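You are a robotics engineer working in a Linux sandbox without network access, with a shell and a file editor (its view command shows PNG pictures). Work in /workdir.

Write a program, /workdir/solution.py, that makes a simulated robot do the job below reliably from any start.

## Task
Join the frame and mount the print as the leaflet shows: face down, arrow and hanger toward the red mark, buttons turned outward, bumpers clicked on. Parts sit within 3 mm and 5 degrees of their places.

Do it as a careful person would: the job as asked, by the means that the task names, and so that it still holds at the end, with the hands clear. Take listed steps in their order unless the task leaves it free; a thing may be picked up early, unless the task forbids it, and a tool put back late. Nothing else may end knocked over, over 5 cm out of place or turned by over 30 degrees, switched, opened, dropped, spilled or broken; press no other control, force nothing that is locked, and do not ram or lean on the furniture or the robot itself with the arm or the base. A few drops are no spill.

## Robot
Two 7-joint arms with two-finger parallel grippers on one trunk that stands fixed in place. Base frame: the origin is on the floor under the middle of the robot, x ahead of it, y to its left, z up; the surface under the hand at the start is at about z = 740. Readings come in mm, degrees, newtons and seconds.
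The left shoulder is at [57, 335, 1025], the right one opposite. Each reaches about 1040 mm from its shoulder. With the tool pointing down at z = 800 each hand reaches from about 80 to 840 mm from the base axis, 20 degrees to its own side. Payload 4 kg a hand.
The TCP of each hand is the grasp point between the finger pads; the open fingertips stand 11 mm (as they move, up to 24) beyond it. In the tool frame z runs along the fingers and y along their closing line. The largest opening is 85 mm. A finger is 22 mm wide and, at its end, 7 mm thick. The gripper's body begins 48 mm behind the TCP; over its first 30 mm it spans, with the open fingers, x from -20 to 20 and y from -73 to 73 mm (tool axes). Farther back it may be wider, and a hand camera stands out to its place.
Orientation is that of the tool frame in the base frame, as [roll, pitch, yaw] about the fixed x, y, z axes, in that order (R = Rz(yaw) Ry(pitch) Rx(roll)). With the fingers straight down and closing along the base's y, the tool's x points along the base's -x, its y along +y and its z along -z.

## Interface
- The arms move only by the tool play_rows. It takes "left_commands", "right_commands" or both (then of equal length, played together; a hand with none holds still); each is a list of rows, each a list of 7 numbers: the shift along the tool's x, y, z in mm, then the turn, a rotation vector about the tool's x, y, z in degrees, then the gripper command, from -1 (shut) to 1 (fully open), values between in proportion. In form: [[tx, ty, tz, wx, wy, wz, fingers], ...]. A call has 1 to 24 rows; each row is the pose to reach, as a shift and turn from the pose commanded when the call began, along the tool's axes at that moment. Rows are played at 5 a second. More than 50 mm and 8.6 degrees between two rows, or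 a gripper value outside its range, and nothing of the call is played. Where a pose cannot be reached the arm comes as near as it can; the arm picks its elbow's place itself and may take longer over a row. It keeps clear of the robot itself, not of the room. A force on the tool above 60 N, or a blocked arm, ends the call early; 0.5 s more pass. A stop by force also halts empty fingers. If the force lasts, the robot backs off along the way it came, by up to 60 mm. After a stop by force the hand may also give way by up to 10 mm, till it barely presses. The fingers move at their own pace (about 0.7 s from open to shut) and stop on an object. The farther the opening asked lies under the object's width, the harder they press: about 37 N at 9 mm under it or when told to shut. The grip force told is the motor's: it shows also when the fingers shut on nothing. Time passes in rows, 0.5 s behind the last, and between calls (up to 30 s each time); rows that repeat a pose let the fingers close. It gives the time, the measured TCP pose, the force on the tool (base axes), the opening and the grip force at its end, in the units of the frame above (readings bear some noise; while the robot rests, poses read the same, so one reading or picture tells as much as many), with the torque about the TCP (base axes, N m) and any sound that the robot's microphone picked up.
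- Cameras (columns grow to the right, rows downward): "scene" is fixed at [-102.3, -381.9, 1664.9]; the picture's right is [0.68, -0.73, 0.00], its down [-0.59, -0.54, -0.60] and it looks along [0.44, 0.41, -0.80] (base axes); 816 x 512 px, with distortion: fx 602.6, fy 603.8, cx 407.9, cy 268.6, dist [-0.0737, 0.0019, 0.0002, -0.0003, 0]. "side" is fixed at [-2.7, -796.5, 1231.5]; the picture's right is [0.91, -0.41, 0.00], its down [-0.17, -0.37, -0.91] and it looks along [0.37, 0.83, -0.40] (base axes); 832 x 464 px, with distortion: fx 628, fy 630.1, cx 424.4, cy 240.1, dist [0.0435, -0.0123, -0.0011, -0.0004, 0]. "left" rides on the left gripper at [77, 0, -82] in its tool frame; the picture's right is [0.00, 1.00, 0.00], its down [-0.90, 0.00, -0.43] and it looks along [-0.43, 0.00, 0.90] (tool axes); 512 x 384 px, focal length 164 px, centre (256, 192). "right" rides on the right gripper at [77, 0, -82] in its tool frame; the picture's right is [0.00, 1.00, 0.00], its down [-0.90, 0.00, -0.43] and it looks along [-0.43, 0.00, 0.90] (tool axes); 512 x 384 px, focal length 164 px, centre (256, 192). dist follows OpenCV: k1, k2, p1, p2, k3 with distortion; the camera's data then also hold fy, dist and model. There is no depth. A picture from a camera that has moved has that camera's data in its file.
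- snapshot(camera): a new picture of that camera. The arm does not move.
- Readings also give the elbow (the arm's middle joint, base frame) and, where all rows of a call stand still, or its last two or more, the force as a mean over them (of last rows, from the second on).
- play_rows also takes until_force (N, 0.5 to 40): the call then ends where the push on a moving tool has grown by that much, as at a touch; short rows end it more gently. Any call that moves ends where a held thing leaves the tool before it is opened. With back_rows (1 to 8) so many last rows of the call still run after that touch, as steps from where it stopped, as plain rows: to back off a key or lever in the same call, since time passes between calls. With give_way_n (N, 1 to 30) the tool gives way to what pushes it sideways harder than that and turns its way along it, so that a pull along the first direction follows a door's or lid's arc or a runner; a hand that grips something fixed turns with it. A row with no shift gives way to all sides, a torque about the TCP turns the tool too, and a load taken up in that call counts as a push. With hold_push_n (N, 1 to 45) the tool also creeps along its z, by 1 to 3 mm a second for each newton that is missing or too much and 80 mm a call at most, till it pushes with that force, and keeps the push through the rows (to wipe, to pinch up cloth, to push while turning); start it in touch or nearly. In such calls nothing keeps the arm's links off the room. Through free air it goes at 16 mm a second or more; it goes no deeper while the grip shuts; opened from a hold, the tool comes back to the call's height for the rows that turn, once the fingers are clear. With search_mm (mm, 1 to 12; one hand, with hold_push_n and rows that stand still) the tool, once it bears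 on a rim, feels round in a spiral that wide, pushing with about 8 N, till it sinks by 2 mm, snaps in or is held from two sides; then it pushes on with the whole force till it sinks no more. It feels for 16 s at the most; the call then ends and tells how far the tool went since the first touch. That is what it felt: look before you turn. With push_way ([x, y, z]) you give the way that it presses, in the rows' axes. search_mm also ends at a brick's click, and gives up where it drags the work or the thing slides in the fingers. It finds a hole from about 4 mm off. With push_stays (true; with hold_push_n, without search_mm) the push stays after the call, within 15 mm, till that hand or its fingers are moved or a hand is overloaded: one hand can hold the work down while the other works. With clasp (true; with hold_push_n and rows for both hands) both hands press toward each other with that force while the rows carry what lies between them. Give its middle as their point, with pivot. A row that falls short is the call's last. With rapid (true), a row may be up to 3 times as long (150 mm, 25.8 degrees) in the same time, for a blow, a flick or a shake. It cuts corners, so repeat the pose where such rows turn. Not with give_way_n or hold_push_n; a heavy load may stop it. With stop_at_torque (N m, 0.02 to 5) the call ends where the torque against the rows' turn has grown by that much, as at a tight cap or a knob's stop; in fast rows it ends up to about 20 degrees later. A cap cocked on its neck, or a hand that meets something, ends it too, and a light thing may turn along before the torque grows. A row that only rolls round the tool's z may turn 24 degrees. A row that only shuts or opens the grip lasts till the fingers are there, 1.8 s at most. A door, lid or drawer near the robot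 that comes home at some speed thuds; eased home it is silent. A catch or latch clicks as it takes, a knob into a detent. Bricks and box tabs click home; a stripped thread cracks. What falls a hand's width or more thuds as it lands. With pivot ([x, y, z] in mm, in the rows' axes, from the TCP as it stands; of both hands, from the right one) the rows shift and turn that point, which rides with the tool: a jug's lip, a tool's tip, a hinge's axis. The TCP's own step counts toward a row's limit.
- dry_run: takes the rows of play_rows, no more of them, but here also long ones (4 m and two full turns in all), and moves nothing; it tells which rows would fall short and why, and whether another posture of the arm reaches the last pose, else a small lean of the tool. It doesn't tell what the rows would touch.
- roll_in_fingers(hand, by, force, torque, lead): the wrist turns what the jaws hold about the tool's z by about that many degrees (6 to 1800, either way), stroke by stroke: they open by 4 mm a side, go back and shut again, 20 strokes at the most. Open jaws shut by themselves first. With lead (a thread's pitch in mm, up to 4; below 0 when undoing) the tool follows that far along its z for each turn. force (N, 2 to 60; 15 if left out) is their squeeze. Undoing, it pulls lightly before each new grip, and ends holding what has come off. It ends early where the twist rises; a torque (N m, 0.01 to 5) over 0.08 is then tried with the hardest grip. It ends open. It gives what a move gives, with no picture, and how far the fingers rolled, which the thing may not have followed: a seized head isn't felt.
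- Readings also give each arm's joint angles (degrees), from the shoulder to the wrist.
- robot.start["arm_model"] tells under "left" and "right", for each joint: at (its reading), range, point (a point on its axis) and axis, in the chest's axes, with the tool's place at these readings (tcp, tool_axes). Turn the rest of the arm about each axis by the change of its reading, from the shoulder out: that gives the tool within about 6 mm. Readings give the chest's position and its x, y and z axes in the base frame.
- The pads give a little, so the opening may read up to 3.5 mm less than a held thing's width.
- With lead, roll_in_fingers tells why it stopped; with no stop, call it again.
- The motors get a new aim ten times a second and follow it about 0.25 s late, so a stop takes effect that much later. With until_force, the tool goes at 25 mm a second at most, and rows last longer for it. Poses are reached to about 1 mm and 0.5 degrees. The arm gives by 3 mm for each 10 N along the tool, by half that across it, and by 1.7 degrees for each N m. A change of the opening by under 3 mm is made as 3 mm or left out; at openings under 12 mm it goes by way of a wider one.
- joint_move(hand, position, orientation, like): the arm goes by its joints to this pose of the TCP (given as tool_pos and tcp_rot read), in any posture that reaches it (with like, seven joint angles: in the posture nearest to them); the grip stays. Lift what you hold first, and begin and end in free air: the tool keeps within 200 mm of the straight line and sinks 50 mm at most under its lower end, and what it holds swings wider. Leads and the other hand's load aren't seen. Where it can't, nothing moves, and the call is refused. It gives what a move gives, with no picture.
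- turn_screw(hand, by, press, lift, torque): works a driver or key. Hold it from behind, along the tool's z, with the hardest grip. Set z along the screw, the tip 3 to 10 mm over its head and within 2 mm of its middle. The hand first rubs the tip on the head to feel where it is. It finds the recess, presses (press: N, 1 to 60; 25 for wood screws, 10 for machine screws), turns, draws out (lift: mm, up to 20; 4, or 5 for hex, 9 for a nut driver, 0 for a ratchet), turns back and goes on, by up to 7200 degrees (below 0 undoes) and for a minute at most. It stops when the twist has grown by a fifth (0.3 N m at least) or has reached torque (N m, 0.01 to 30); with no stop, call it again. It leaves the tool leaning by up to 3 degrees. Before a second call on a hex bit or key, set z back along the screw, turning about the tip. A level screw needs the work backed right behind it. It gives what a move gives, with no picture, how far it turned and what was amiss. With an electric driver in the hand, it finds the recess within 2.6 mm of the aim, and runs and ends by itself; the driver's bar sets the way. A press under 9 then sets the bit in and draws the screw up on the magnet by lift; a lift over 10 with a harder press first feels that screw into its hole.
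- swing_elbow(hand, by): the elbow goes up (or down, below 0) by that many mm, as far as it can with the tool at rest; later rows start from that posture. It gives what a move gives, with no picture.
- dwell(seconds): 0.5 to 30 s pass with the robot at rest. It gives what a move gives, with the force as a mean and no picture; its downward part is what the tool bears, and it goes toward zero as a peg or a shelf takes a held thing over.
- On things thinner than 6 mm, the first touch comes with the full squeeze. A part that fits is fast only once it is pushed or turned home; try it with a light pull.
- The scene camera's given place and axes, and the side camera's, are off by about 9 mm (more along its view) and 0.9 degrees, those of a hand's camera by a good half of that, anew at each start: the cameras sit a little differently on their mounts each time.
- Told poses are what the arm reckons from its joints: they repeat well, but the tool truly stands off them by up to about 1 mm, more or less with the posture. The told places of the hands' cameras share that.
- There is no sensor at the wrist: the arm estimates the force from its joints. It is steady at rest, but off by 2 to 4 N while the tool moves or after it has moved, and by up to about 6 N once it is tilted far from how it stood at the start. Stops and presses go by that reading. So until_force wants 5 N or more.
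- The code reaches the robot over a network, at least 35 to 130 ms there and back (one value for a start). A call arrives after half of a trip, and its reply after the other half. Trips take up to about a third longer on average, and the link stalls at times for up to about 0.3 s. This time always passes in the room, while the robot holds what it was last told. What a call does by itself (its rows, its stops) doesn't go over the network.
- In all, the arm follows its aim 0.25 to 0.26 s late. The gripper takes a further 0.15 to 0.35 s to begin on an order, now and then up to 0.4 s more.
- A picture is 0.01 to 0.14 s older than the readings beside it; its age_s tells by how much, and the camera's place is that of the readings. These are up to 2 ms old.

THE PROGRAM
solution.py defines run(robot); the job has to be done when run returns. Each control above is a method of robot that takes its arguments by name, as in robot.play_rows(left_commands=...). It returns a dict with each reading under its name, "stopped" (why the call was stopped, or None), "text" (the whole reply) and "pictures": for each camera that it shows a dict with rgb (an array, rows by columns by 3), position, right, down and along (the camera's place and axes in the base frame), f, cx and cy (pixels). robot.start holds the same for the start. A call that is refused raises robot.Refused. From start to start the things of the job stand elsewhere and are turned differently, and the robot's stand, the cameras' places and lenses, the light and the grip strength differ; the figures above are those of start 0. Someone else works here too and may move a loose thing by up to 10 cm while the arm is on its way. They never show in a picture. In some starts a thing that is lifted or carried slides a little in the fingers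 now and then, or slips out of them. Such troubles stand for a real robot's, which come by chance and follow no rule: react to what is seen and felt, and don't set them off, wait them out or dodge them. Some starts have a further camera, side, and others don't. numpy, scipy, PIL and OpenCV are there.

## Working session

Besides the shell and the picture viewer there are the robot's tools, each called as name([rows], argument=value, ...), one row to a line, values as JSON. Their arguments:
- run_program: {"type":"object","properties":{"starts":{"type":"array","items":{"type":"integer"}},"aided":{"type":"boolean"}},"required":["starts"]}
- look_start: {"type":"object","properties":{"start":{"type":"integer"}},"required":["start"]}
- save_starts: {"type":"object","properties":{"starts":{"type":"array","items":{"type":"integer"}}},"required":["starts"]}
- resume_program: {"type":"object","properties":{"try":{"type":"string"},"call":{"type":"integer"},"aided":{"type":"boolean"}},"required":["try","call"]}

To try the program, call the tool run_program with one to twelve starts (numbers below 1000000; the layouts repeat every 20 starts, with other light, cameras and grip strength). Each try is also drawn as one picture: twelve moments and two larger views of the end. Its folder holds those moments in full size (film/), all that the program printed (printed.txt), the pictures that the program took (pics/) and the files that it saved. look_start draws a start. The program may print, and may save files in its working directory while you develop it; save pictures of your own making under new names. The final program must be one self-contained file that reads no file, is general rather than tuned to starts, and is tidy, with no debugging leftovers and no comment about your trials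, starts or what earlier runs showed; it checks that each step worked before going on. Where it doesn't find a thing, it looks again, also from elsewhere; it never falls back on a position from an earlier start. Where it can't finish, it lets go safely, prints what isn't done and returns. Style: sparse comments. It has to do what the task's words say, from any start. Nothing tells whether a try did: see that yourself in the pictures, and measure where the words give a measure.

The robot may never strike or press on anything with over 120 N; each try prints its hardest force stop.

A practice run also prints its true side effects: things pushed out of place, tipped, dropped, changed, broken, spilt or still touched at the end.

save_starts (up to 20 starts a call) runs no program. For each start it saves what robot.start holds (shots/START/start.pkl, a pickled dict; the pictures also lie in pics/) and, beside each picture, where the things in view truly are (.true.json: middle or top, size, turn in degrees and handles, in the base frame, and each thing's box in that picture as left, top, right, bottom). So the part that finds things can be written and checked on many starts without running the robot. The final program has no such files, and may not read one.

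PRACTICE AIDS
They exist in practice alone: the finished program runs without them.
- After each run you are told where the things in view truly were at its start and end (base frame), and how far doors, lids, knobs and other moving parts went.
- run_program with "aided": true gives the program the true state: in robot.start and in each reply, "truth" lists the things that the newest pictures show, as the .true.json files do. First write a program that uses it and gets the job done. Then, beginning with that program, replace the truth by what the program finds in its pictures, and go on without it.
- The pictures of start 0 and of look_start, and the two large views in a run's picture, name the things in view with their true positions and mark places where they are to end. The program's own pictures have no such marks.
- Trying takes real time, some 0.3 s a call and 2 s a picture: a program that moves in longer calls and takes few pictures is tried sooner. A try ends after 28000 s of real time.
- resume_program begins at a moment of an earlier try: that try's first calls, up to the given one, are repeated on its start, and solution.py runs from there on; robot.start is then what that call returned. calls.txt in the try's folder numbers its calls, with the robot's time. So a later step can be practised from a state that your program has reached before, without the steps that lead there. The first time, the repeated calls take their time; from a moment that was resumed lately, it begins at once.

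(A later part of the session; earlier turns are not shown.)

View /workdir/view/b.png

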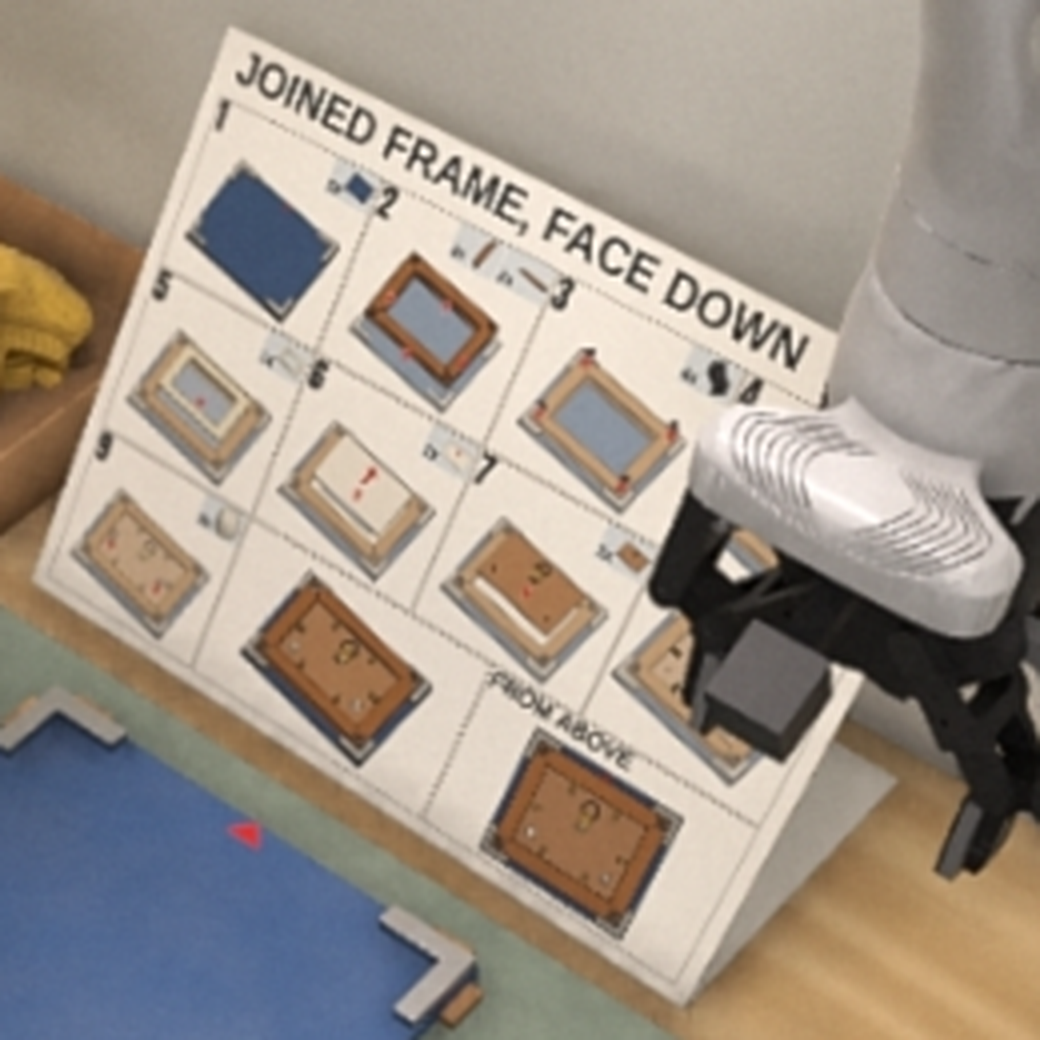

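```bash
cd /workdir; cat > dev/base0.py <<'E'
import numpy as np, cv2, pickle, time
from scipy.spatial.transform import Rotation as Rot
DOWN=np.diag([-1.,1,-1])
def Rz(a): return Rot.from_euler('z',a,degrees=True).as_matrix()
def Ry(a): return Rot.from_euler('y',a,degrees=True).as_matrix()
def Rx(a): return Rot.from_euler('x',a,degrees=True).as_matrix()
CAM=np.array([77.,0,-82])
class Arm:
    def __init__(s,robot,name):
        s.r=robot; s.n=name; s.read(robot.start); s.p=s.mp.copy(); s.R=s.mR.copy(); s.g=2*min(85,s.gap)/85-1
    def read(s,o):
        s.o=o
        s.mp=np.array(o[s.n+'_tool_pos']); s.mR=Rot.from_euler('xyz',o[s.n+'_tcp_rot'],degrees=True).as_matrix()
        s.gap=o[s.n+'_finger_gap']; s.F=np.array(o[s.n+'_wrist_force']); s.T=np.array(o[s.n+'_torque']); s.q=o[s.n+'_joint angles']
    def go(s,p=None,R=None,gap=None,step=45,turn=8,hold=0,**kw):
        p=s.p if p is None else np.array(p,float); R=s.R if R is None else R
        if gap is not None: s.g=float(np.clip(2*gap/85-1,-1,1))
        rv=Rot.from_matrix(s.R.T@R).as_rotvec(degrees=True)
        n=max(1,int(np.ceil(max(np.linalg.norm(p-s.p)/step,np.linalg.norm(rv)/turn))))
        P=[(s.p+(p-s.p)*k/n, s.R@Rot.from_rotvec(rv*k/n,degrees=True).as_matrix()) for k in range(1,n+1)]+[(p,R)]*hold
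        while P:
            c,P=P[:24],P[24:]
            rows=[[*map(float,s.R.T@(a-s.p)),*map(float,Rot.from_matrix(s.R.T@b).as_rotvec(degrees=True)),s.g] for a,b in c]
            o=s.r.play_rows(**{s.n+'_commands':rows},**kw); s.read(o)
            s.p,s.R=c[-1]
            if o['stopped']:
                s.p,s.R=s.mp.copy(),s.mR.copy(); break
        print(s.n,'go',np.round(p,1),'->',s.mp,'err',np.round(Rot.from_matrix(s.mR@R.T).as_rotvec(degrees=True),1),'gap',s.gap,'F',s.F,'q',s.q,o['stopped'] or '')
        return o
    def snap(s,tag):
        o=s.r.snapshot(camera=s.n); pic=dict(o['pictures'][s.n]); pic['tcp']=s.mp.copy(); pic['R']=s.mR.copy(); pic['truth']=o.get('truth')
        pickle.dump(pic,open(tag+'.pkl','wb')); return pic
E
cat dev/base0.py > solution.py; cat >> solution.py <<'E'
def run(robot):
    L=Arm(robot,'left'); R=Arm(robot,'right')
    print([m for m in dir(robot) if not m.startswith('__')])
    o=L.go([400,400,1080],DOWN); print(o['text']); print(o.keys(), list(o['pictures']))
    Rl=Ry(-61)@DOWN
    n=np.array([-.877,0,.481]); u=np.array([.481,0,.877]); b=np.array([600,0,740.])
    R.go([450,-100,1000],DOWN)
    k=0
    for h,ys in ((150,(-60,50,160)),(250,(160,50,-60)),(70,(-60,50,160))):
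        for y in ys:
            c=b+u*h+n*150+[0,y,0]
            if h==70: Rl=Ry(-40)@DOWN; c=b+u*30+n*150+[0,y,0]
            R.go(c-Rl@CAM,Rl,hold=1); R.snap(f'leaf{k}'); k+=1
    R.go([400,50,900],DOWN); R.snap('jig')
    R.go([480,130,830],DOWN); R.snap('jigc1')
    R.go([400,-30,830],DOWN); R.snap('jigc2')
    R.go([340,60,810],DOWN); R.snap('keys')
    R.go([400,-150,830],DOWN); R.snap('m1')
    R.go([330,-330,830],DOWN); R.snap('m2')
    R.go([430,-250,900],DOWN); R.snap('m3')
E
```

```text
(no output)
```

run_program(starts=[0], aided=true)

```text
start 0: the program ran to its end; ended at 32 s after 34 calls; force stops 0; side effects: none; picture: runs/002_start0/film.png
truly, at the start (base frame, mm): long moulding middle [515.0, -250.0, 761.0], turned -90.0 degrees; long moulding middle [355.0, -250.0, 761.0], turned -90.0 degrees; short moulding middle [435.0, -250.0, 761.0], turned -90.0 degrees; short moulding middle [285.0, -215.0, 761.0], turned 96.0 degrees; butterfly key middle [283.0, 99.0, 758.0], turned -40.0 degrees; butterfly key middle [429.0, 209.0, 758.0], turned -117.0 degrees; butterfly key middle [257.0, 43.0, 758.0], turned 26.0 degrees; butterfly key middle [252.0, -80.0, 758.0], turned -90.0 degrees; acrylic sheet middle [252.0, 345.0, 817.0], turned -90.0 degrees; large window mount middle [338.0, 345.0, 817.0], turned -90.0 degrees; river print middle [423.0, 345.0, 817.0], turned 90.0 degrees; buttoned back middle [507.0, 345.0, 817.0], turned -90.0 degrees; wall bumper middle [252.0, 75.0, 757.0], turned -90.0 degrees; wall bumper middle [282.0, 4.0, 757.0], turned -77.0 degrees; upper right frame button middle [504.0, 303.0, 871.0], turned to -0.0 degrees (shut 90.0, open 0.0); upper left frame button middle [504.0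, 383.0, 871.0], turned to -0.0 degrees (shut 90.0, open 0.0)
truly, at the end (base frame, mm): long moulding middle [515.0, -250.0, 761.0], turned -90.0 degrees; long moulding middle [355.0, -250.0, 761.0], turned -90.0 degrees; short moulding middle [435.0, -250.0, 761.0], turned -90.0 degrees; short moulding middle [285.0, -215.0, 761.0], turned 96.0 degrees; butterfly key middle [283.0, 99.0, 758.0], turned -40.0 degrees; butterfly key middle [429.0, 209.0, 758.0], turned -117.0 degrees; butterfly key middle [257.0, 43.0, 758.0], turned 26.0 degrees; butterfly key middle [252.0, -80.0, 758.0], turned -90.0 degrees; acrylic sheet middle [252.0, 345.0, 817.0], turned -90.0 degrees; large window mount middle [338.0, 345.0, 817.0], turned -90.0 degrees; river print middle [423.0, 345.0, 817.0], turned 90.0 degrees; buttoned back middle [507.0, 345.0, 817.0], turned -90.0 degrees; wall bumper middle [252.0, 75.0, 757.0], turned -90.0 degrees; wall bumper middle [282.0, 4.0, 757.0], turned -77.0 degrees; upper left frame button middle [504.0, 383.0, 871.0], turned to -0.0 degrees (shut 90.0, open 0.0); upper right frame button middle [504.0, 303.0, 871.0], turned to -0.0 degrees (shut 90.0, open 0.0)
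truly, parts that move: upper right frame button turns from 90 (shut) to 0 (open) degrees: -0 at the start, -0 to -0 on the way, -0 at the end; upper left frame button turns from 90 (shut) to 0 (open) degrees: -0 at the start, -0 to -0 on the way, -0 at the end; right frame button turns from 90 (shut) to 0 (open) degrees: 0 at the start, 0 to 0 on the way, 0 at the end
000.] -> [ 449.9 -100.  1000.1] err [ 0.1 -0.1  0. ] gap 85.2 F [ 0.7 -0.9  0.3] q [1.0, 28.6, -45.8, 86.8, 21.0, 73.4, 130.6] 
right go [649.6 -60.  971.3] -> [649.5 -60.6 971.8] err [-0.   0.2  0.1] gap 85.2 F [ 1.7 -0.6  2.5] q [31.3, 34.2, -12.3, 110.0, 113.9, 43.8, 42.3] 
right go [649.6  50.  971.3] -> [649.3  49.5 971. ] err [-0.   0.2  0. ] gap 85.2 F [ 0.2 -1.7  1.2] q [41.3, 41.6, -13.5, 94.1, 98.8, 49.4, 55.1] 
right go [649.6 160.  971.3] -> [648.8 158.9 971.6] err [-0.   0.2  0.1] gap 85.2 F [ 2.8 -1.4  3. ] q [49.1, 51.1, -15.2, 73.2, 88.3, 56.1, 68.6] 
right go [ 697.7  160.  1059. ] -> [ 697.9  159.1 1058.7] err [ 0.  -0.1  0. ] gap 85.2 F [1.5 0.3 0.1] q [45.3, 49.5, -17.8, 59.5, 80.2, 57.1, 87.6] 
right go [ 697.7   50.  1059. ] -> [ 697.1   49.5 1058.6] err [ 0.  0. -0.] gap 85.2 F [ 1.6 -1.   0. ] q [36.2, 38.3, -16.8, 81.6, 86.9, 47.9, 76.8] 
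right go [ 697.7  -60.  1059. ] -> [ 697.4  -60.7 1059.1] err [ 0.  0. -0.] gap 85.2 F [ 1.3 -0.7  1.6] q [26.9, 29.5, -13.7, 97.1, 95.8, 37.3, 68.2] 
right go [594.6 -60.  825.1] -> [594.3 -60.5 824.8] err [ 0.2  0.1 -0.3] gap 85.2 F [1.4 0.4 1.1] q [27.3, 43.5, -16.8, 109.1, 101.3, 34.5, 51.0] 
right go [594.6  50.  825.1] -> [594.2  49.6 824.8] err [-0.2  0.2 -0. ] gap 85.2 F [ 0.6 -1.   1.2] q [36.6, 49.8, -19.5, 93.1, 84.5, 42.1, 64.8] 
right go [594.6 160.  825.1] -> [594.7 159.8 825. ] err [-0.1  0.2 -0.1] gap 85.2 F [ 0.8 -0.1  1.4] q [44.4, 58.6, -22.5, 72.0, 74.4, 51.8, 77.0] 
right go [400.  50. 900.] -> [399.5  49.8 899.9] err [ 0.3 -0.2  0.1] gap 85.2 F [-0.3  1.6 -0.5] q [20.3, 44.4, -50.1, 85.4, 35.8, 66.7, 103.6] 
right go [480. 130. 830.] -> [479.9 129.8 830.2] err [-0.   0.3  0. ] gap 85.2 F [2.4 1.7 2. ] q [29.8, 61.2, -44.5, 60.3, 39.9, 72.4, 110.6] 
right go [400. -30. 830.] -> [399.6 -30.3 830.2] err [ 0.2 -0.3  0. ] gap 85.2 F [-0.4  1.6  1.7] q [11.4, 44.8, -48.0, 101.7, 41.4, 52.5, 102.3] 
right go [340.  60. 810.] -> [340.8  59.6 809.9] err [ 0. -0. -0.] gap 85.2 F [0.9 0.4 0.5] q [27.2, 48.7, -45.1, 96.8, 41.9, 52.8, 90.8] 
right go [ 400. -150.  830.] -> [ 400.2 -149.1  829.8] err [ 0. -0. -0.] gap 85.2 F [ 1.3  1.4 -0.2] q [-6.0, 39.3, -50.0, 114.4, 42.2, 46.3, 111.4] 
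right go [ 330. -330.  830.] -> [ 328.9 -330.3  830.3] err [ 0.2 -0.2  0. ] gap 85.2 F [0.2 0.3 0.5] q [-42.2, 29.9, -55.4, 134.8, 44.6, 35.5, 132.0] 
right go [ 430. -250.  900.] -> [ 429.4 -249.1  900.5] err [-0.1  0.1  0. ] gap 85.2 F [ 1.5  0.3 -1.5] q [-28.8, 33.2, -59.8, 110.4, 34.5, 56.8, 132.9]
```

```bash
cd /workdir; ls runs/002_start0 runs/002_start0/*/ | head -80; head -c 2200 runs/002_start0/printed.txt; cat runs/002_start0/calls.txt | head -5 | cut -c1-300
```

```text
runs/002_start0:
calls.txt
film
film.png
jig.pkl
jigc1.pkl
jigc2.pkl
keys.pkl
leaf0.pkl
leaf1.pkl
leaf2.pkl
leaf3.pkl
leaf4.pkl
leaf5.pkl
leaf6.pkl
leaf7.pkl
leaf8.pkl
m1.pkl
m2.pkl
m3.pkl
pics
printed.txt
solution.py

runs/002_start0/film/:
00_0s.png
01_6s.png
02_6s.png
03_11s.png
04_11s.png
05_17s.png
06_17s.png
07_23s.png
08_23s.png
09_29s.png
10_29s.png
11_32s.png

runs/002_start0/pics/:
000_left.json
000_left.png
000_right.json
000_right.png
000_scene.json
000_scene.png
000_side.json
000_side.png
005_right.json
005_right.png
007_right.json
007_right.png
009_right.json
009_right.png
012_right.json
012_right.png
014_right.json
014_right.png
016_right.json
016_right.png
019_right.json
019_right.png
021_right.json
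021_right.png
023_right.json
023_right.png
025_right.json
025_right.png
028_right.json
028_right.png
030_right.json
030_right.png
032_right.json
032_right.png
035_right.json
035_right.png
037_right.json
037_right.png
039_right.json
039_right.png
['Refused', '_answer', '_n', 'start']
left go [ 400.  400. 1080.] -> [ 399.5  399.7 1081. ] err [-0.1 -0.1 -0. ] gap 85.2 F [-0.2 -0.1 -0.3] q [-68.8, 15.2, -71.8, 93.4, 14.5, 81.9, 175.6] 
time_s: 1.5
left_tool_pos: [399.5, 399.7, 1081.0]
left_tcp_rot: [-179.9, 0.1, -180.0]
left_wrist_force: [-0.2, -0.1, -0.3]
left_torque: [0.0, -0.08, -0.05]
left_finger_gap: 85.2
left_gripper_force: 0.1
left_joint angles: [-68.8, 15.2, -71.8, 93.4, 14.5, 81.9, 175.6]
left_elbow: [88.9, 431.0, 1432.1]
right_tool_pos: [423.2, -182.2, 1076.8]
right_tcp_rot: [179.9, 0.0, -180.0]
right_wrist_force: [0.5, 0.9, 0.1]
right_torque: [-0.15, 0.1, 0.06]
right_finger_gap: 85.2
right_gripper_force: 0.0
right_joint angles: [-14.6, 16.8, -49.0, 87.0, 12.7, 81.9, 144.9]
right_elbow: [172.0, -367.0, 1429.1]
left joints allow a turn about the tool's z of: [50.0, -360.0]
chest position: [0.1, -0.1, 1024.9]
chest axes: [[1.0, 0.0, 0.0], [0.0, 1.0, 0.0], [0.0, 0.0, 1.0]]
dict_keys(['stopped', 'text', 'time_s', 'left_tool_pos', 'left_tcp_rot', 'left_wrist_force', 'left_torque', 'left_finger_gap', 'left_gripper_force', 'left_joint angles', 'left_elbow', 'right_tool_pos', 'right_tcp_rot', 'right_wrist_force', 'right_torque', 'right_finger_gap', 'right_gripper_force', 'right_joint angles', 'right_elbow', "left joints allow a turn about the tool's z of", 'chest position', 'chest axes', 'truth', 'pictures']) []
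right go [ 450. -100. 1000.] -> [ 449.9 -100.  1000.1] err [ 0.1 -0.1  0. ] gap 85.2 F [ 0.7 -0.9  0.3] q [1.0, 28.6, -45.8, 86.8, 21.0, 73.4, 130.6] 
right go [649.6 -60.  971.3] -> [649.5 -60.6 971.8] err [-0.   0.2  0.1] gap 85.2 F [ 1.7 -0.6  2.5] q [31.3, 34.2, -12.3, 110.0, 113.9, 43.8, 42.3] 
right go [649.6  50.  971.3] -> [649.3  49.5 971. ] err [-0.   0.2  0. ] gap 85.2 F [ 0.2 -1.7  1.2] q [41.3, 41.6, -13.5, 94.1, 98.8, 49.4, 55.1] 
right go [649.6 160.  971.3] -> [648.8 158.9 971.6] err [-0.   0.2  0.1] gap 85.2 F [ 2.8 -1.4  3. ] q [49.1, 51.1, -15.2, 73.2, 88.3, 56.1, 68.6] 
right go [ 697.7  160.  1059. ] -> [ 697.9  159.1 1058.7] err [ 0.  -0.1  0. ] gap 85.2 F [1.5 0.3 0.1] q [45.3, 49.5, -17.8, 59.5, 80.2, 57.1, 87.6] 
right go [ 697.7   50.  1059. ] -> [ 697.1   49.5 1058.6] er1 1.5 s play_rows
2 3.4 s play_rows
3 6.2 s play_rows
4 6.3 s snapshot
5 7.7 s play_rows
```

```bash
cd /workdir; cat > dev/vw.py <<'E'
import numpy as np, cv2, pickle
def load(p): return pickle.load(open(p,'rb'))
def proj(pic,P):
    d=np.asarray(P,float)-np.array(pic['position']); z=d@np.array(pic['along'])
    x=d@np.array(pic['right'])/z; y=d@np.array(pic['down'])/z
    if 'dist' in pic:
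        k=pic['dist']; r2=x*x+y*y; f=1+k[0]*r2+k[1]*r2*r2
        x,y=x*f+2*k[2]*x*y+k[3]*(r2+2*x*x), y*f+k[2]*(r2+2*y*y)+2*k[3]*x*y
    return np.stack([pic['cx']+pic['f']*x,pic['cy']+pic.get('fy',pic['f'])*y],-1)
def rect(pic,o,ex,ey,w,h,s):
    j,i=np.meshgrid(np.arange(int(w*s))/s,np.arange(int(h*s))/s)
    P=np.array(o)+j[...,None]*np.array(ex)+i[...,None]*np.array(ey)
    uv=proj(pic,P).astype(np.float32)
    return cv2.remap(pic['rgb'],uv[...,0]-.5,uv[...,1]-.5,cv2.INTER_CUBIC)
def top(pic,cx,cy,z,w,h,s):
    "x up, y left"
    return rect(pic,[cx+h/2,cy+w/2,z],[0,-1,0],[-1,0,0],w,h,s)
def save(n,im): cv2.imwrite('/workdir/view/'+n+'.png',np.ascontiguousarray(im[...,::-1]))
def grid(ims,c):
    h=max(i.shape[0] for i in ims); w=max(i.shape[1] for i in ims)
    r=(len(ims)+c-1)//c; G=np.zeros((r*h,c*w,3),np.uint8)
    for k,i in enumerate(ims): G[k//c*h:k//c*h+i.shape[0],k%c*w:k%c*w+i.shape[1]]=i
    return G
def up(im,s): return cv2.resize(im,None,fx=s,fy=s,interpolation=cv2.INTER_CUBIC)
E
cd dev; python3 -c "
from vw import *
d='../runs/002_start0/'
save('a',grid([load(d+f'leaf{k}.pkl')['rgb'][::-1,::-1] for k in (3,4,5,2,1,0,8,7,6)],3))
"
```

```text
(no output)
```

View /workdir/view/a.png

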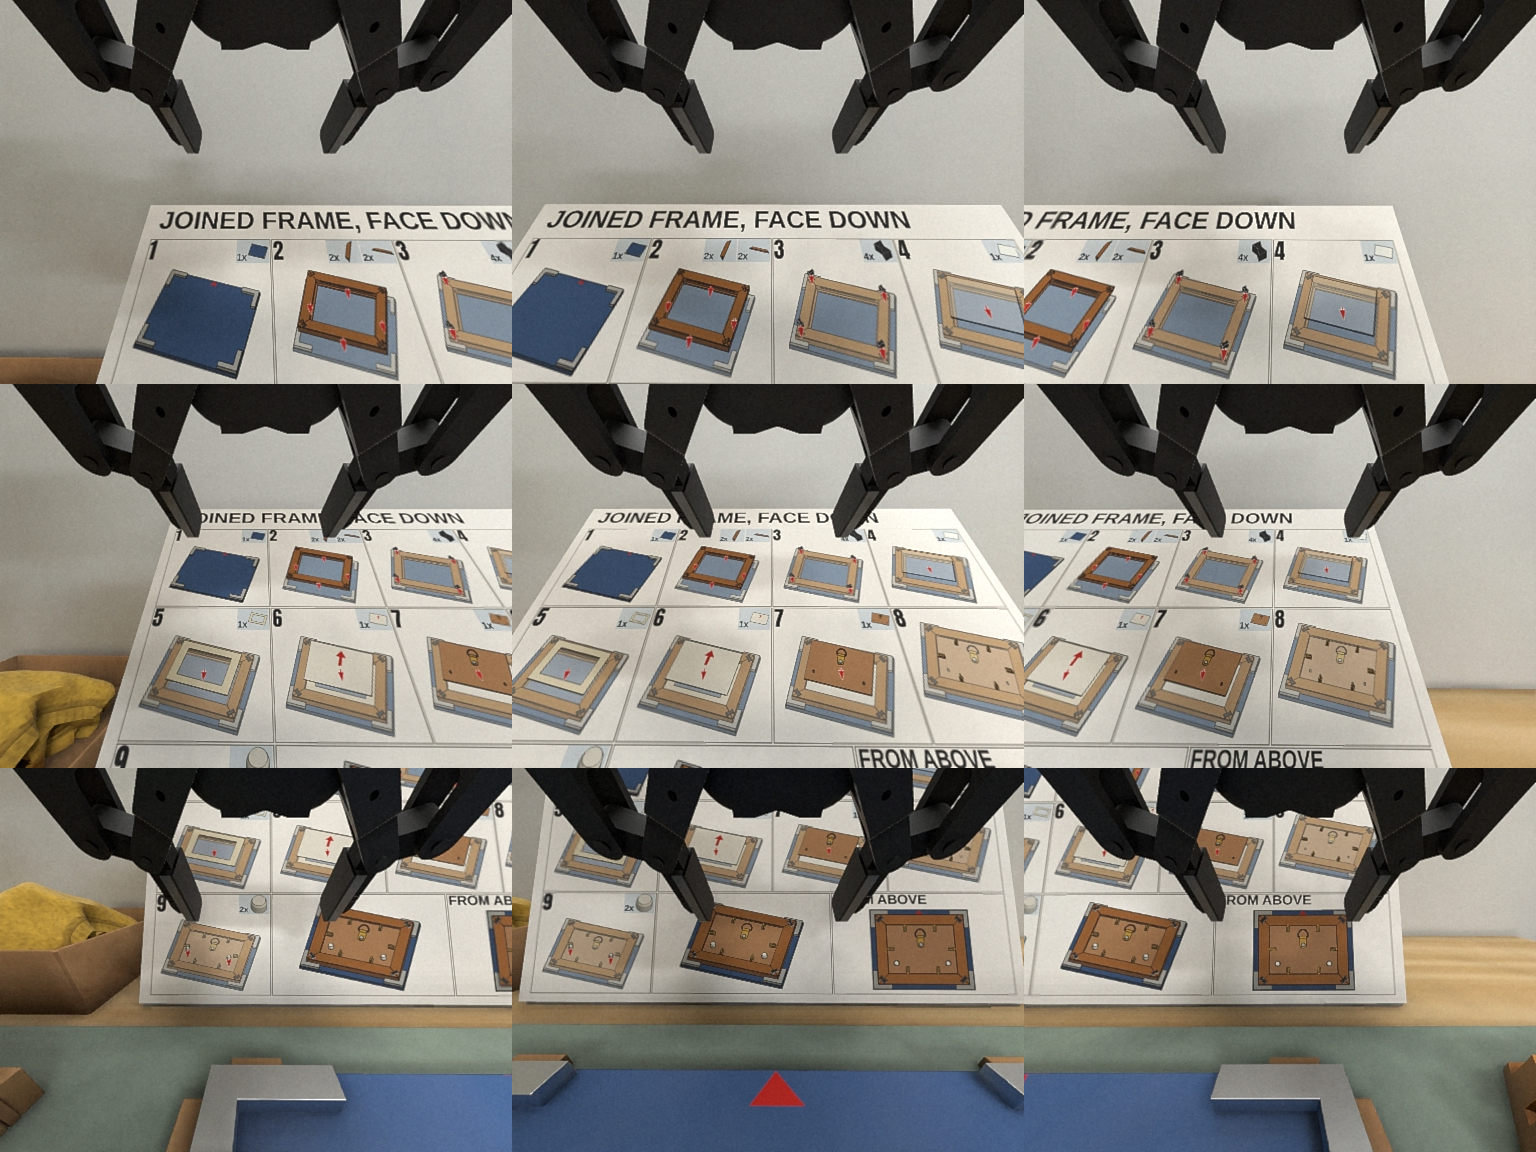

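```bash
cd /workdir/dev; python3 -c "
from vw import *
d='../runs/002_start0/'
g=lambda k:load(d+f'leaf{k}.pkl')['rgb'][::-1,::-1]
save('a',grid([up(g(0)[225:355,240:390],4),up(g(6)[120:250,210:360],4),up(g(1)[225:355,255:405],4),up(g(8)[120:250,140:290],4)],2))
save('b',grid([up(load(d+f'{k}.pkl')['rgb'][::-1,::-1][100:],1.5) for k in ('jig','jigc1','keys','m1','m2','m3')],2))
"
```

```text
(no output)
```

View /workdir/view/a.png

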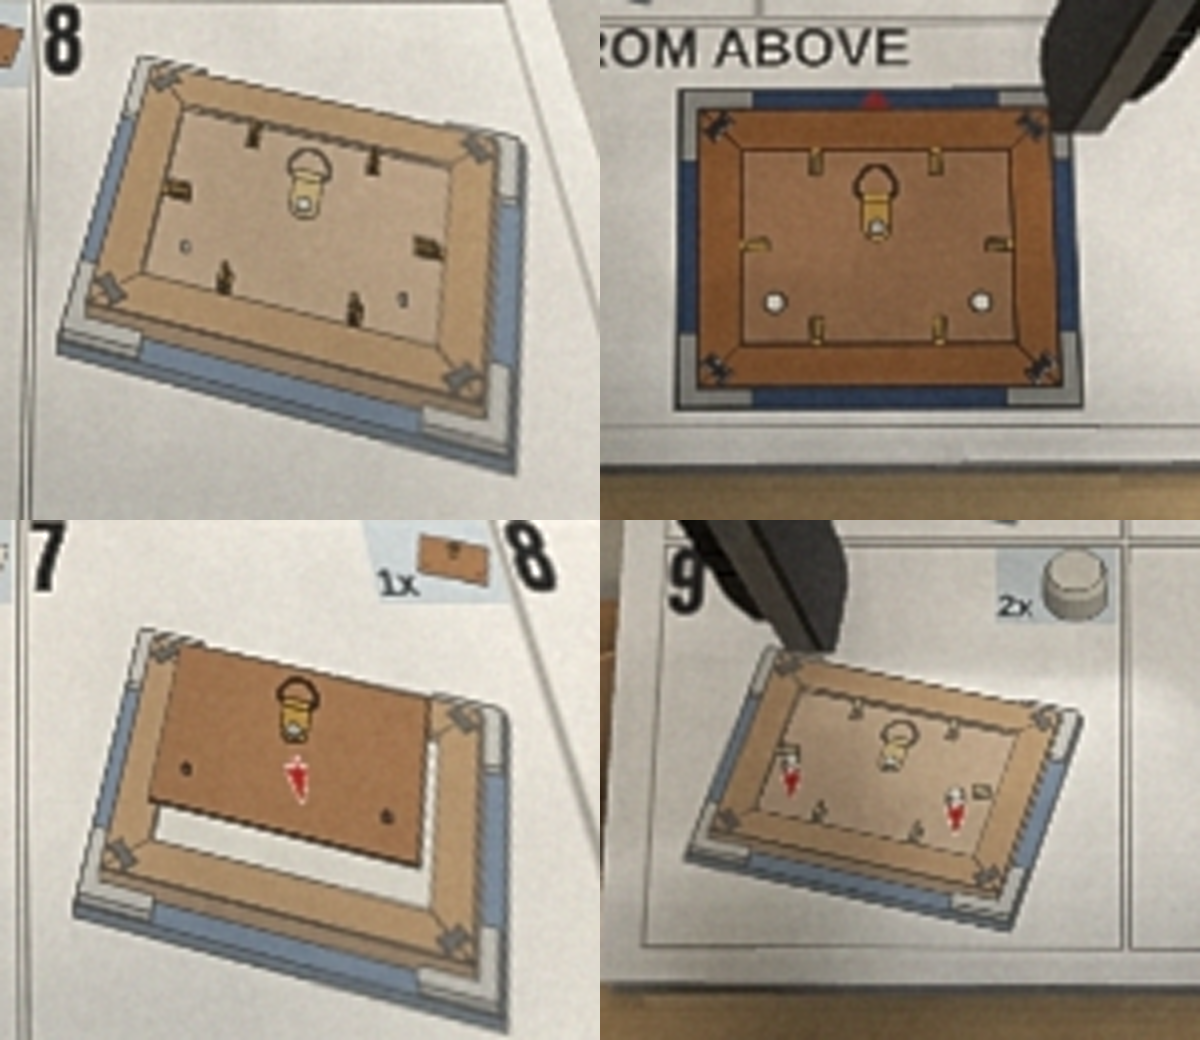

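View /workdir/view/b.png

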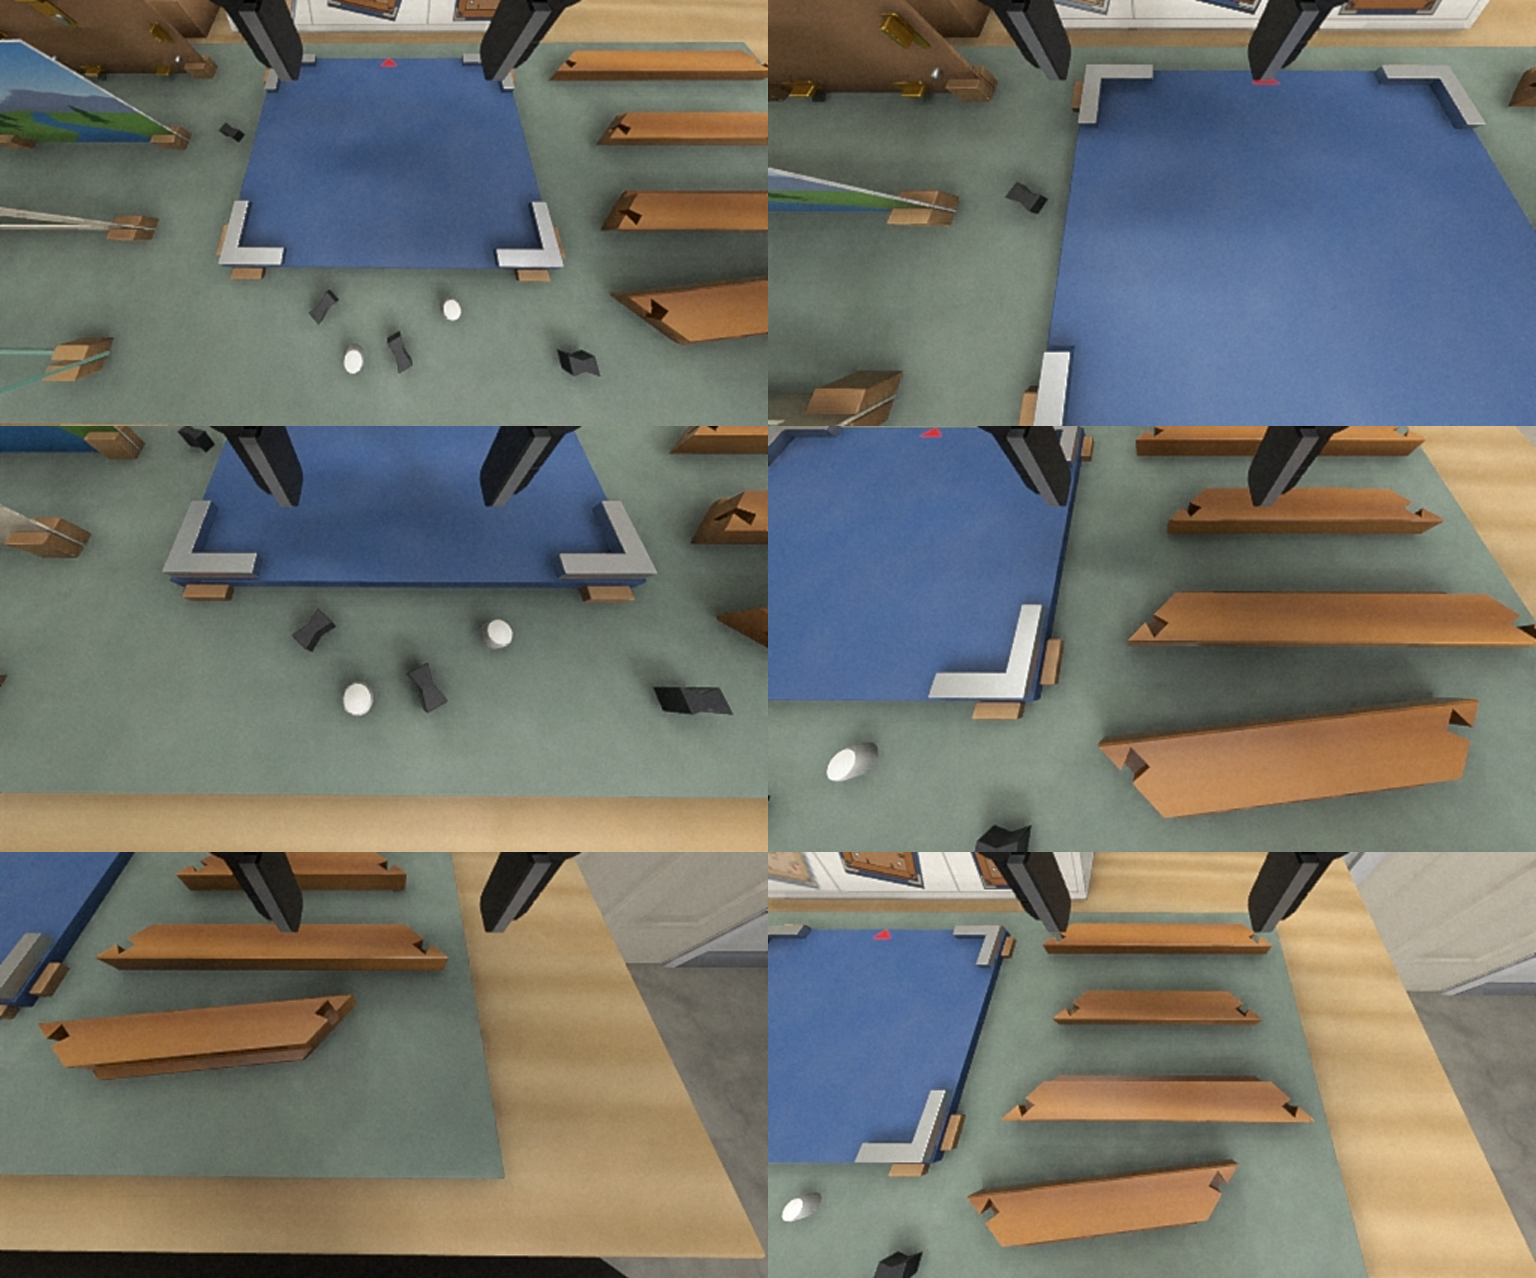

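```bash
cd /workdir; cat dev/base0.py > solution.py; cat >> solution.py <<'E'
def run(robot):
    L=Arm(robot,'left'); R=Arm(robot,'right')
    L.go([500,345,960],DOWN); L.snap('s0')
    L.go([520,345,905],DOWN); L.snap('s1')
    L.go([545,345,905],DOWN); L.snap('s2')
    L.go([330,345,905],DOWN); L.snap('s3')
    L.go([390,345,905],DOWN); L.snap('s4')
    L.go([390,345,960],DOWN)
    L.go([560,345,960],DOWN@Rz(0))
    L.go([450,450,1060],DOWN)
    # right hand looks at the back from the jig
    Rl=Rz(55)@Ry(-40)@DOWN
    R.go([400,50,950],DOWN)
    R.go([480,190,870],Rl); R.snap('b0')
    Rl=Rz(70)@Ry(-40)@DOWN
    R.go([480,200,850],Rl); R.snap('b1')
    R.go([400,50,950],DOWN)
    # moulding ends
    Rl=Rz(-90)@Ry(-35)@DOWN
    R.go([355,-120,900],Rl)
    R.go([355,-130,800],Rl); R.snap('e0')
    R.go([385,-150,800],Rl); R.snap('e1')
    R.go([355,-120,900],Rl)
    R.go([355,-120,900],DOWN)
    R.go([370,-160,790],DOWN); R.snap('e2')
    R.go([300,-215,790],DOWN); R.snap('e3')
    R.go([335,50,790],DOWN); R.snap('e4')
    R.go([380,-55,790],DOWN); R.snap('e5')
E
```

```text
(no output)
```

run_program(starts=[0])

```text
start 0: the program ran to its end; ended at 37 s after 34 calls; force stops 0; side effects: none; picture: runs/003_start0/film.png
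truly, at the start (base frame, mm): long moulding middle [515.0, -250.0, 761.0], turned -90.0 degrees; long moulding middle [355.0, -250.0, 761.0], turned -90.0 degrees; short moulding middle [435.0, -250.0, 761.0], turned -90.0 degrees; short moulding middle [285.0, -215.0, 761.0], turned 96.0 degrees; butterfly key middle [283.0, 99.0, 758.0], turned -40.0 degrees; butterfly key middle [429.0, 209.0, 758.0], turned -117.0 degrees; butterfly key middle [257.0, 43.0, 758.0], turned 26.0 degrees; butterfly key middle [252.0, -80.0, 758.0], turned -90.0 degrees; acrylic sheet middle [252.0, 345.0, 817.0], turned -90.0 degrees; large window mount middle [338.0, 345.0, 817.0], turned -90.0 degrees; river print middle [423.0, 345.0, 817.0], turned 90.0 degrees; buttoned back middle [507.0, 345.0, 817.0], turned -90.0 degrees; wall bumper middle [252.0, 75.0, 757.0], turned -90.0 degrees; wall bumper middle [282.0, 4.0, 757.0], turned -77.0 degrees; upper right frame button middle [504.0, 303.0, 871.0], turned to -0.0 degrees (shut 90.0, open 0.0); upper left frame button middle [504.0, 383.0, 871.0], turned to -0.0 degrees (shut 90.0, open 0.0)
truly, at the end (base frame, mm): long moulding middle [515.0, -250.0, 761.0], turned -90.0 degrees; long moulding middle [355.0, -250.0, 761.0], turned -90.0 degrees; short moulding middle [435.0, -250.0, 761.0], turned -90.0 degrees; short moulding middle [285.0, -215.0, 761.0], turned 96.0 degrees; butterfly key middle [283.0, 99.0, 758.0], turned -40.0 degrees; butterfly key middle [429.0, 209.0, 758.0], turned -117.0 degrees; butterfly key middle [257.0, 43.0, 758.0], turned 26.0 degrees; butterfly key middle [252.0, -80.0, 758.0], turned -90.0 degrees; acrylic sheet middle [252.0, 345.0, 817.0], turned -90.0 degrees; large window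 mount middle [338.0, 345.0, 817.0], turned -90.0 degrees; river print middle [423.0, 345.0, 817.0], turned 90.0 degrees; buttoned back middle [507.0, 345.0, 817.0], turned -90.0 degrees; wall bumper middle [252.0, 75.0, 757.0], turned -90.0 degrees; wall bumper middle [282.0, 4.0, 757.0], turned -77.0 degrees; joining jig middle [417.0, 50.0, 761.0], turned -90.0 degrees; joining board middle [387.0, 50.0, 755.0], turned -90.0 degrees
truly, parts that move: upper right frame button turns from 90 (shut) to 0 (open) degrees: -0 at the start, -0 to -0 on the way, -0 at the end; upper left frame button turns from 90 (shut) to 0 (open) degrees: -0 at the start, -0 to -0 on the way, -0 at the end; right frame button turns from 90 (shut) to 0 (open) degrees: 0 at the start, 0 to 0 on the way, 0 at the end
. 905.] -> [390.2 344.7 904.7] err [-0.   0.2 -0. ] gap 85.2 F [-1.1 -1.9  0.9] q [-46.4, 25.0, -57.7, 118.1, 27.0, 51.5, 153.6] 
left go [390. 345. 960.] -> [390.2 345.1 959.9] err [ 0.1 -0.1  0. ] gap 85.2 F [0.1 0.1 2.1] q [-53.1, 19.3, -63.8, 112.5, 20.1, 60.1, 160.3] 
left go [560. 345. 960.] -> [560.8 344.8 959.5] err [-0.   0.1  0. ] gap 85.2 F [-1.2 -2.  -0.5] q [-30.4, 39.9, -52.1, 81.0, 31.7, 74.5, 156.4] 
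left go [ 450.  450. 1060.] -> [ 449.6  450.3 1060.4] err [-0.  -0.3 -0. ] gap 85.2 F [ 1.  -1.2  0.7] q [-62.8, 28.5, -71.9, 86.7, 27.1, 84.1, 170.4] 
right go [400.  50. 950.] -> [400.   49.2 950.8] err [ 0.1 -0.1  0. ] gap 85.2 F [ 1.  -0.3 -0.7] q [23.9, 38.2, -42.8, 80.6, 26.4, 71.3, 111.0] 
right go [480. 190. 870.] -> [479.8 190.3 869.5] err [-0.   0.1 -0. ] gap 85.2 F [3.1 3.1 2.5] q [41.5, 40.6, -12.0, 100.0, 88.2, 3.2, 100.0] 
right go [480. 200. 850.] -> [480.3 200.6 849.3] err [-0.2  0.1 -0.2] gap 85.2 F [ 2.5  3.2 -0.8] q [42.7, 43.9, -2.6, 96.2, 102.3, -14.7, 98.4] 
right go [400.  50. 950.] -> [400.2  50.4 950.1] err [-0.2 -0.2 -0.1] gap 85.2 F [ 0.4  0.5 -1.1] q [83.8, 44.8, 67.8, 82.9, 138.7, -79.7, -15.0] 
right go [ 355. -120.  900.] -> [ 354.9 -119.3  900. ] err [-0.2  0.  -0.1] gap 85.2 F [0.  0.5 1.2] q [94.4, 72.4, 94.4, 96.2, 143.1, -90.4, -86.4] 
right go [ 355. -130.  800.] -> [ 355.3 -130.   799.6] err [-0.4  0.2 -0. ] gap 85.2 F [ 1.3 -2.   1.2] q [93.5, 80.6, 86.3, 101.1, 134.1, -81.8, -87.4] 
right go [ 385. -150.  800.] -> [ 385.2 -150.4  799.7] err [-0.1  0.2 -0.1] gap 85.2 F [-0.5 -0.4  0.2] q [88.9, 80.8, 86.7, 100.5, 133.5, -80.0, -83.8] 
right go [ 355. -120.  900.] -> [ 354.6 -119.8  899.9] err [-0.  -0.   0.1] gap 85.2 F [-0.5 -2.1 -1.1] q [94.5, 72.4, 94.6, 96.5, 143.0, -90.1, -86.1] 
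right go [ 355. -120.  900.] -> [ 355.1 -120.5  900.6] err [0.1 0.1 0.1] gap 85.2 F [1.3 1.3 0.7] q [88.8, 41.4, 84.6, 116.3, 134.3, -67.3, 15.8] 
right go [ 370. -160.  790.] -> [ 370.3 -161.2  789.3] err [ 0.1  0.2 -0. ] gap 85.2 F [2.9 1.1 1.6] q [72.8, 49.9, 68.5, 124.7, 117.5, -53.5, 34.7] 
right go [ 300. -215.  790.] -> [ 299.4 -214.5  789.7] err [ 0.2 -0.  -0.1] gap 85.2 F [2.  1.2 0.2] q [73.1, 43.8, 70.8, 140.6, 113.1, -45.6, 49.6] 
right go [335.  50. 790.] -> [335.7  49.4 790.6] err [ 0.1  0.1 -0. ] gap 85.2 F [1.4 0.  0.3] q [92.3, 58.4, 67.7, 102.5, 119.1, -64.6, -2.9] 
right go [380. -55. 790.] -> [379.7 -55.1 789.4] err [ 0.1  0.1 -0. ] gap 85.2 F [2.4 1.1 0.7] q [81.6, 54.8, 67.6, 112.0, 118.9, -59.8, 15.3]
```

```bash
cd /workdir/dev; python3 -c "
from vw import *
d='../runs/003_start0/'
save('a',grid([up(load(d+f'{k}.pkl')['rgb'][::-1,::-1],1.5) for k in ('s1','s4','b0','b1')],2))
save('b',grid([up(load(d+f'{k}.pkl')['rgb'][::-1,::-1][130:],1.5) for k in ('e0','e1','e2','e3','e4','e5')],2))
"
```

```text
(no output)
```

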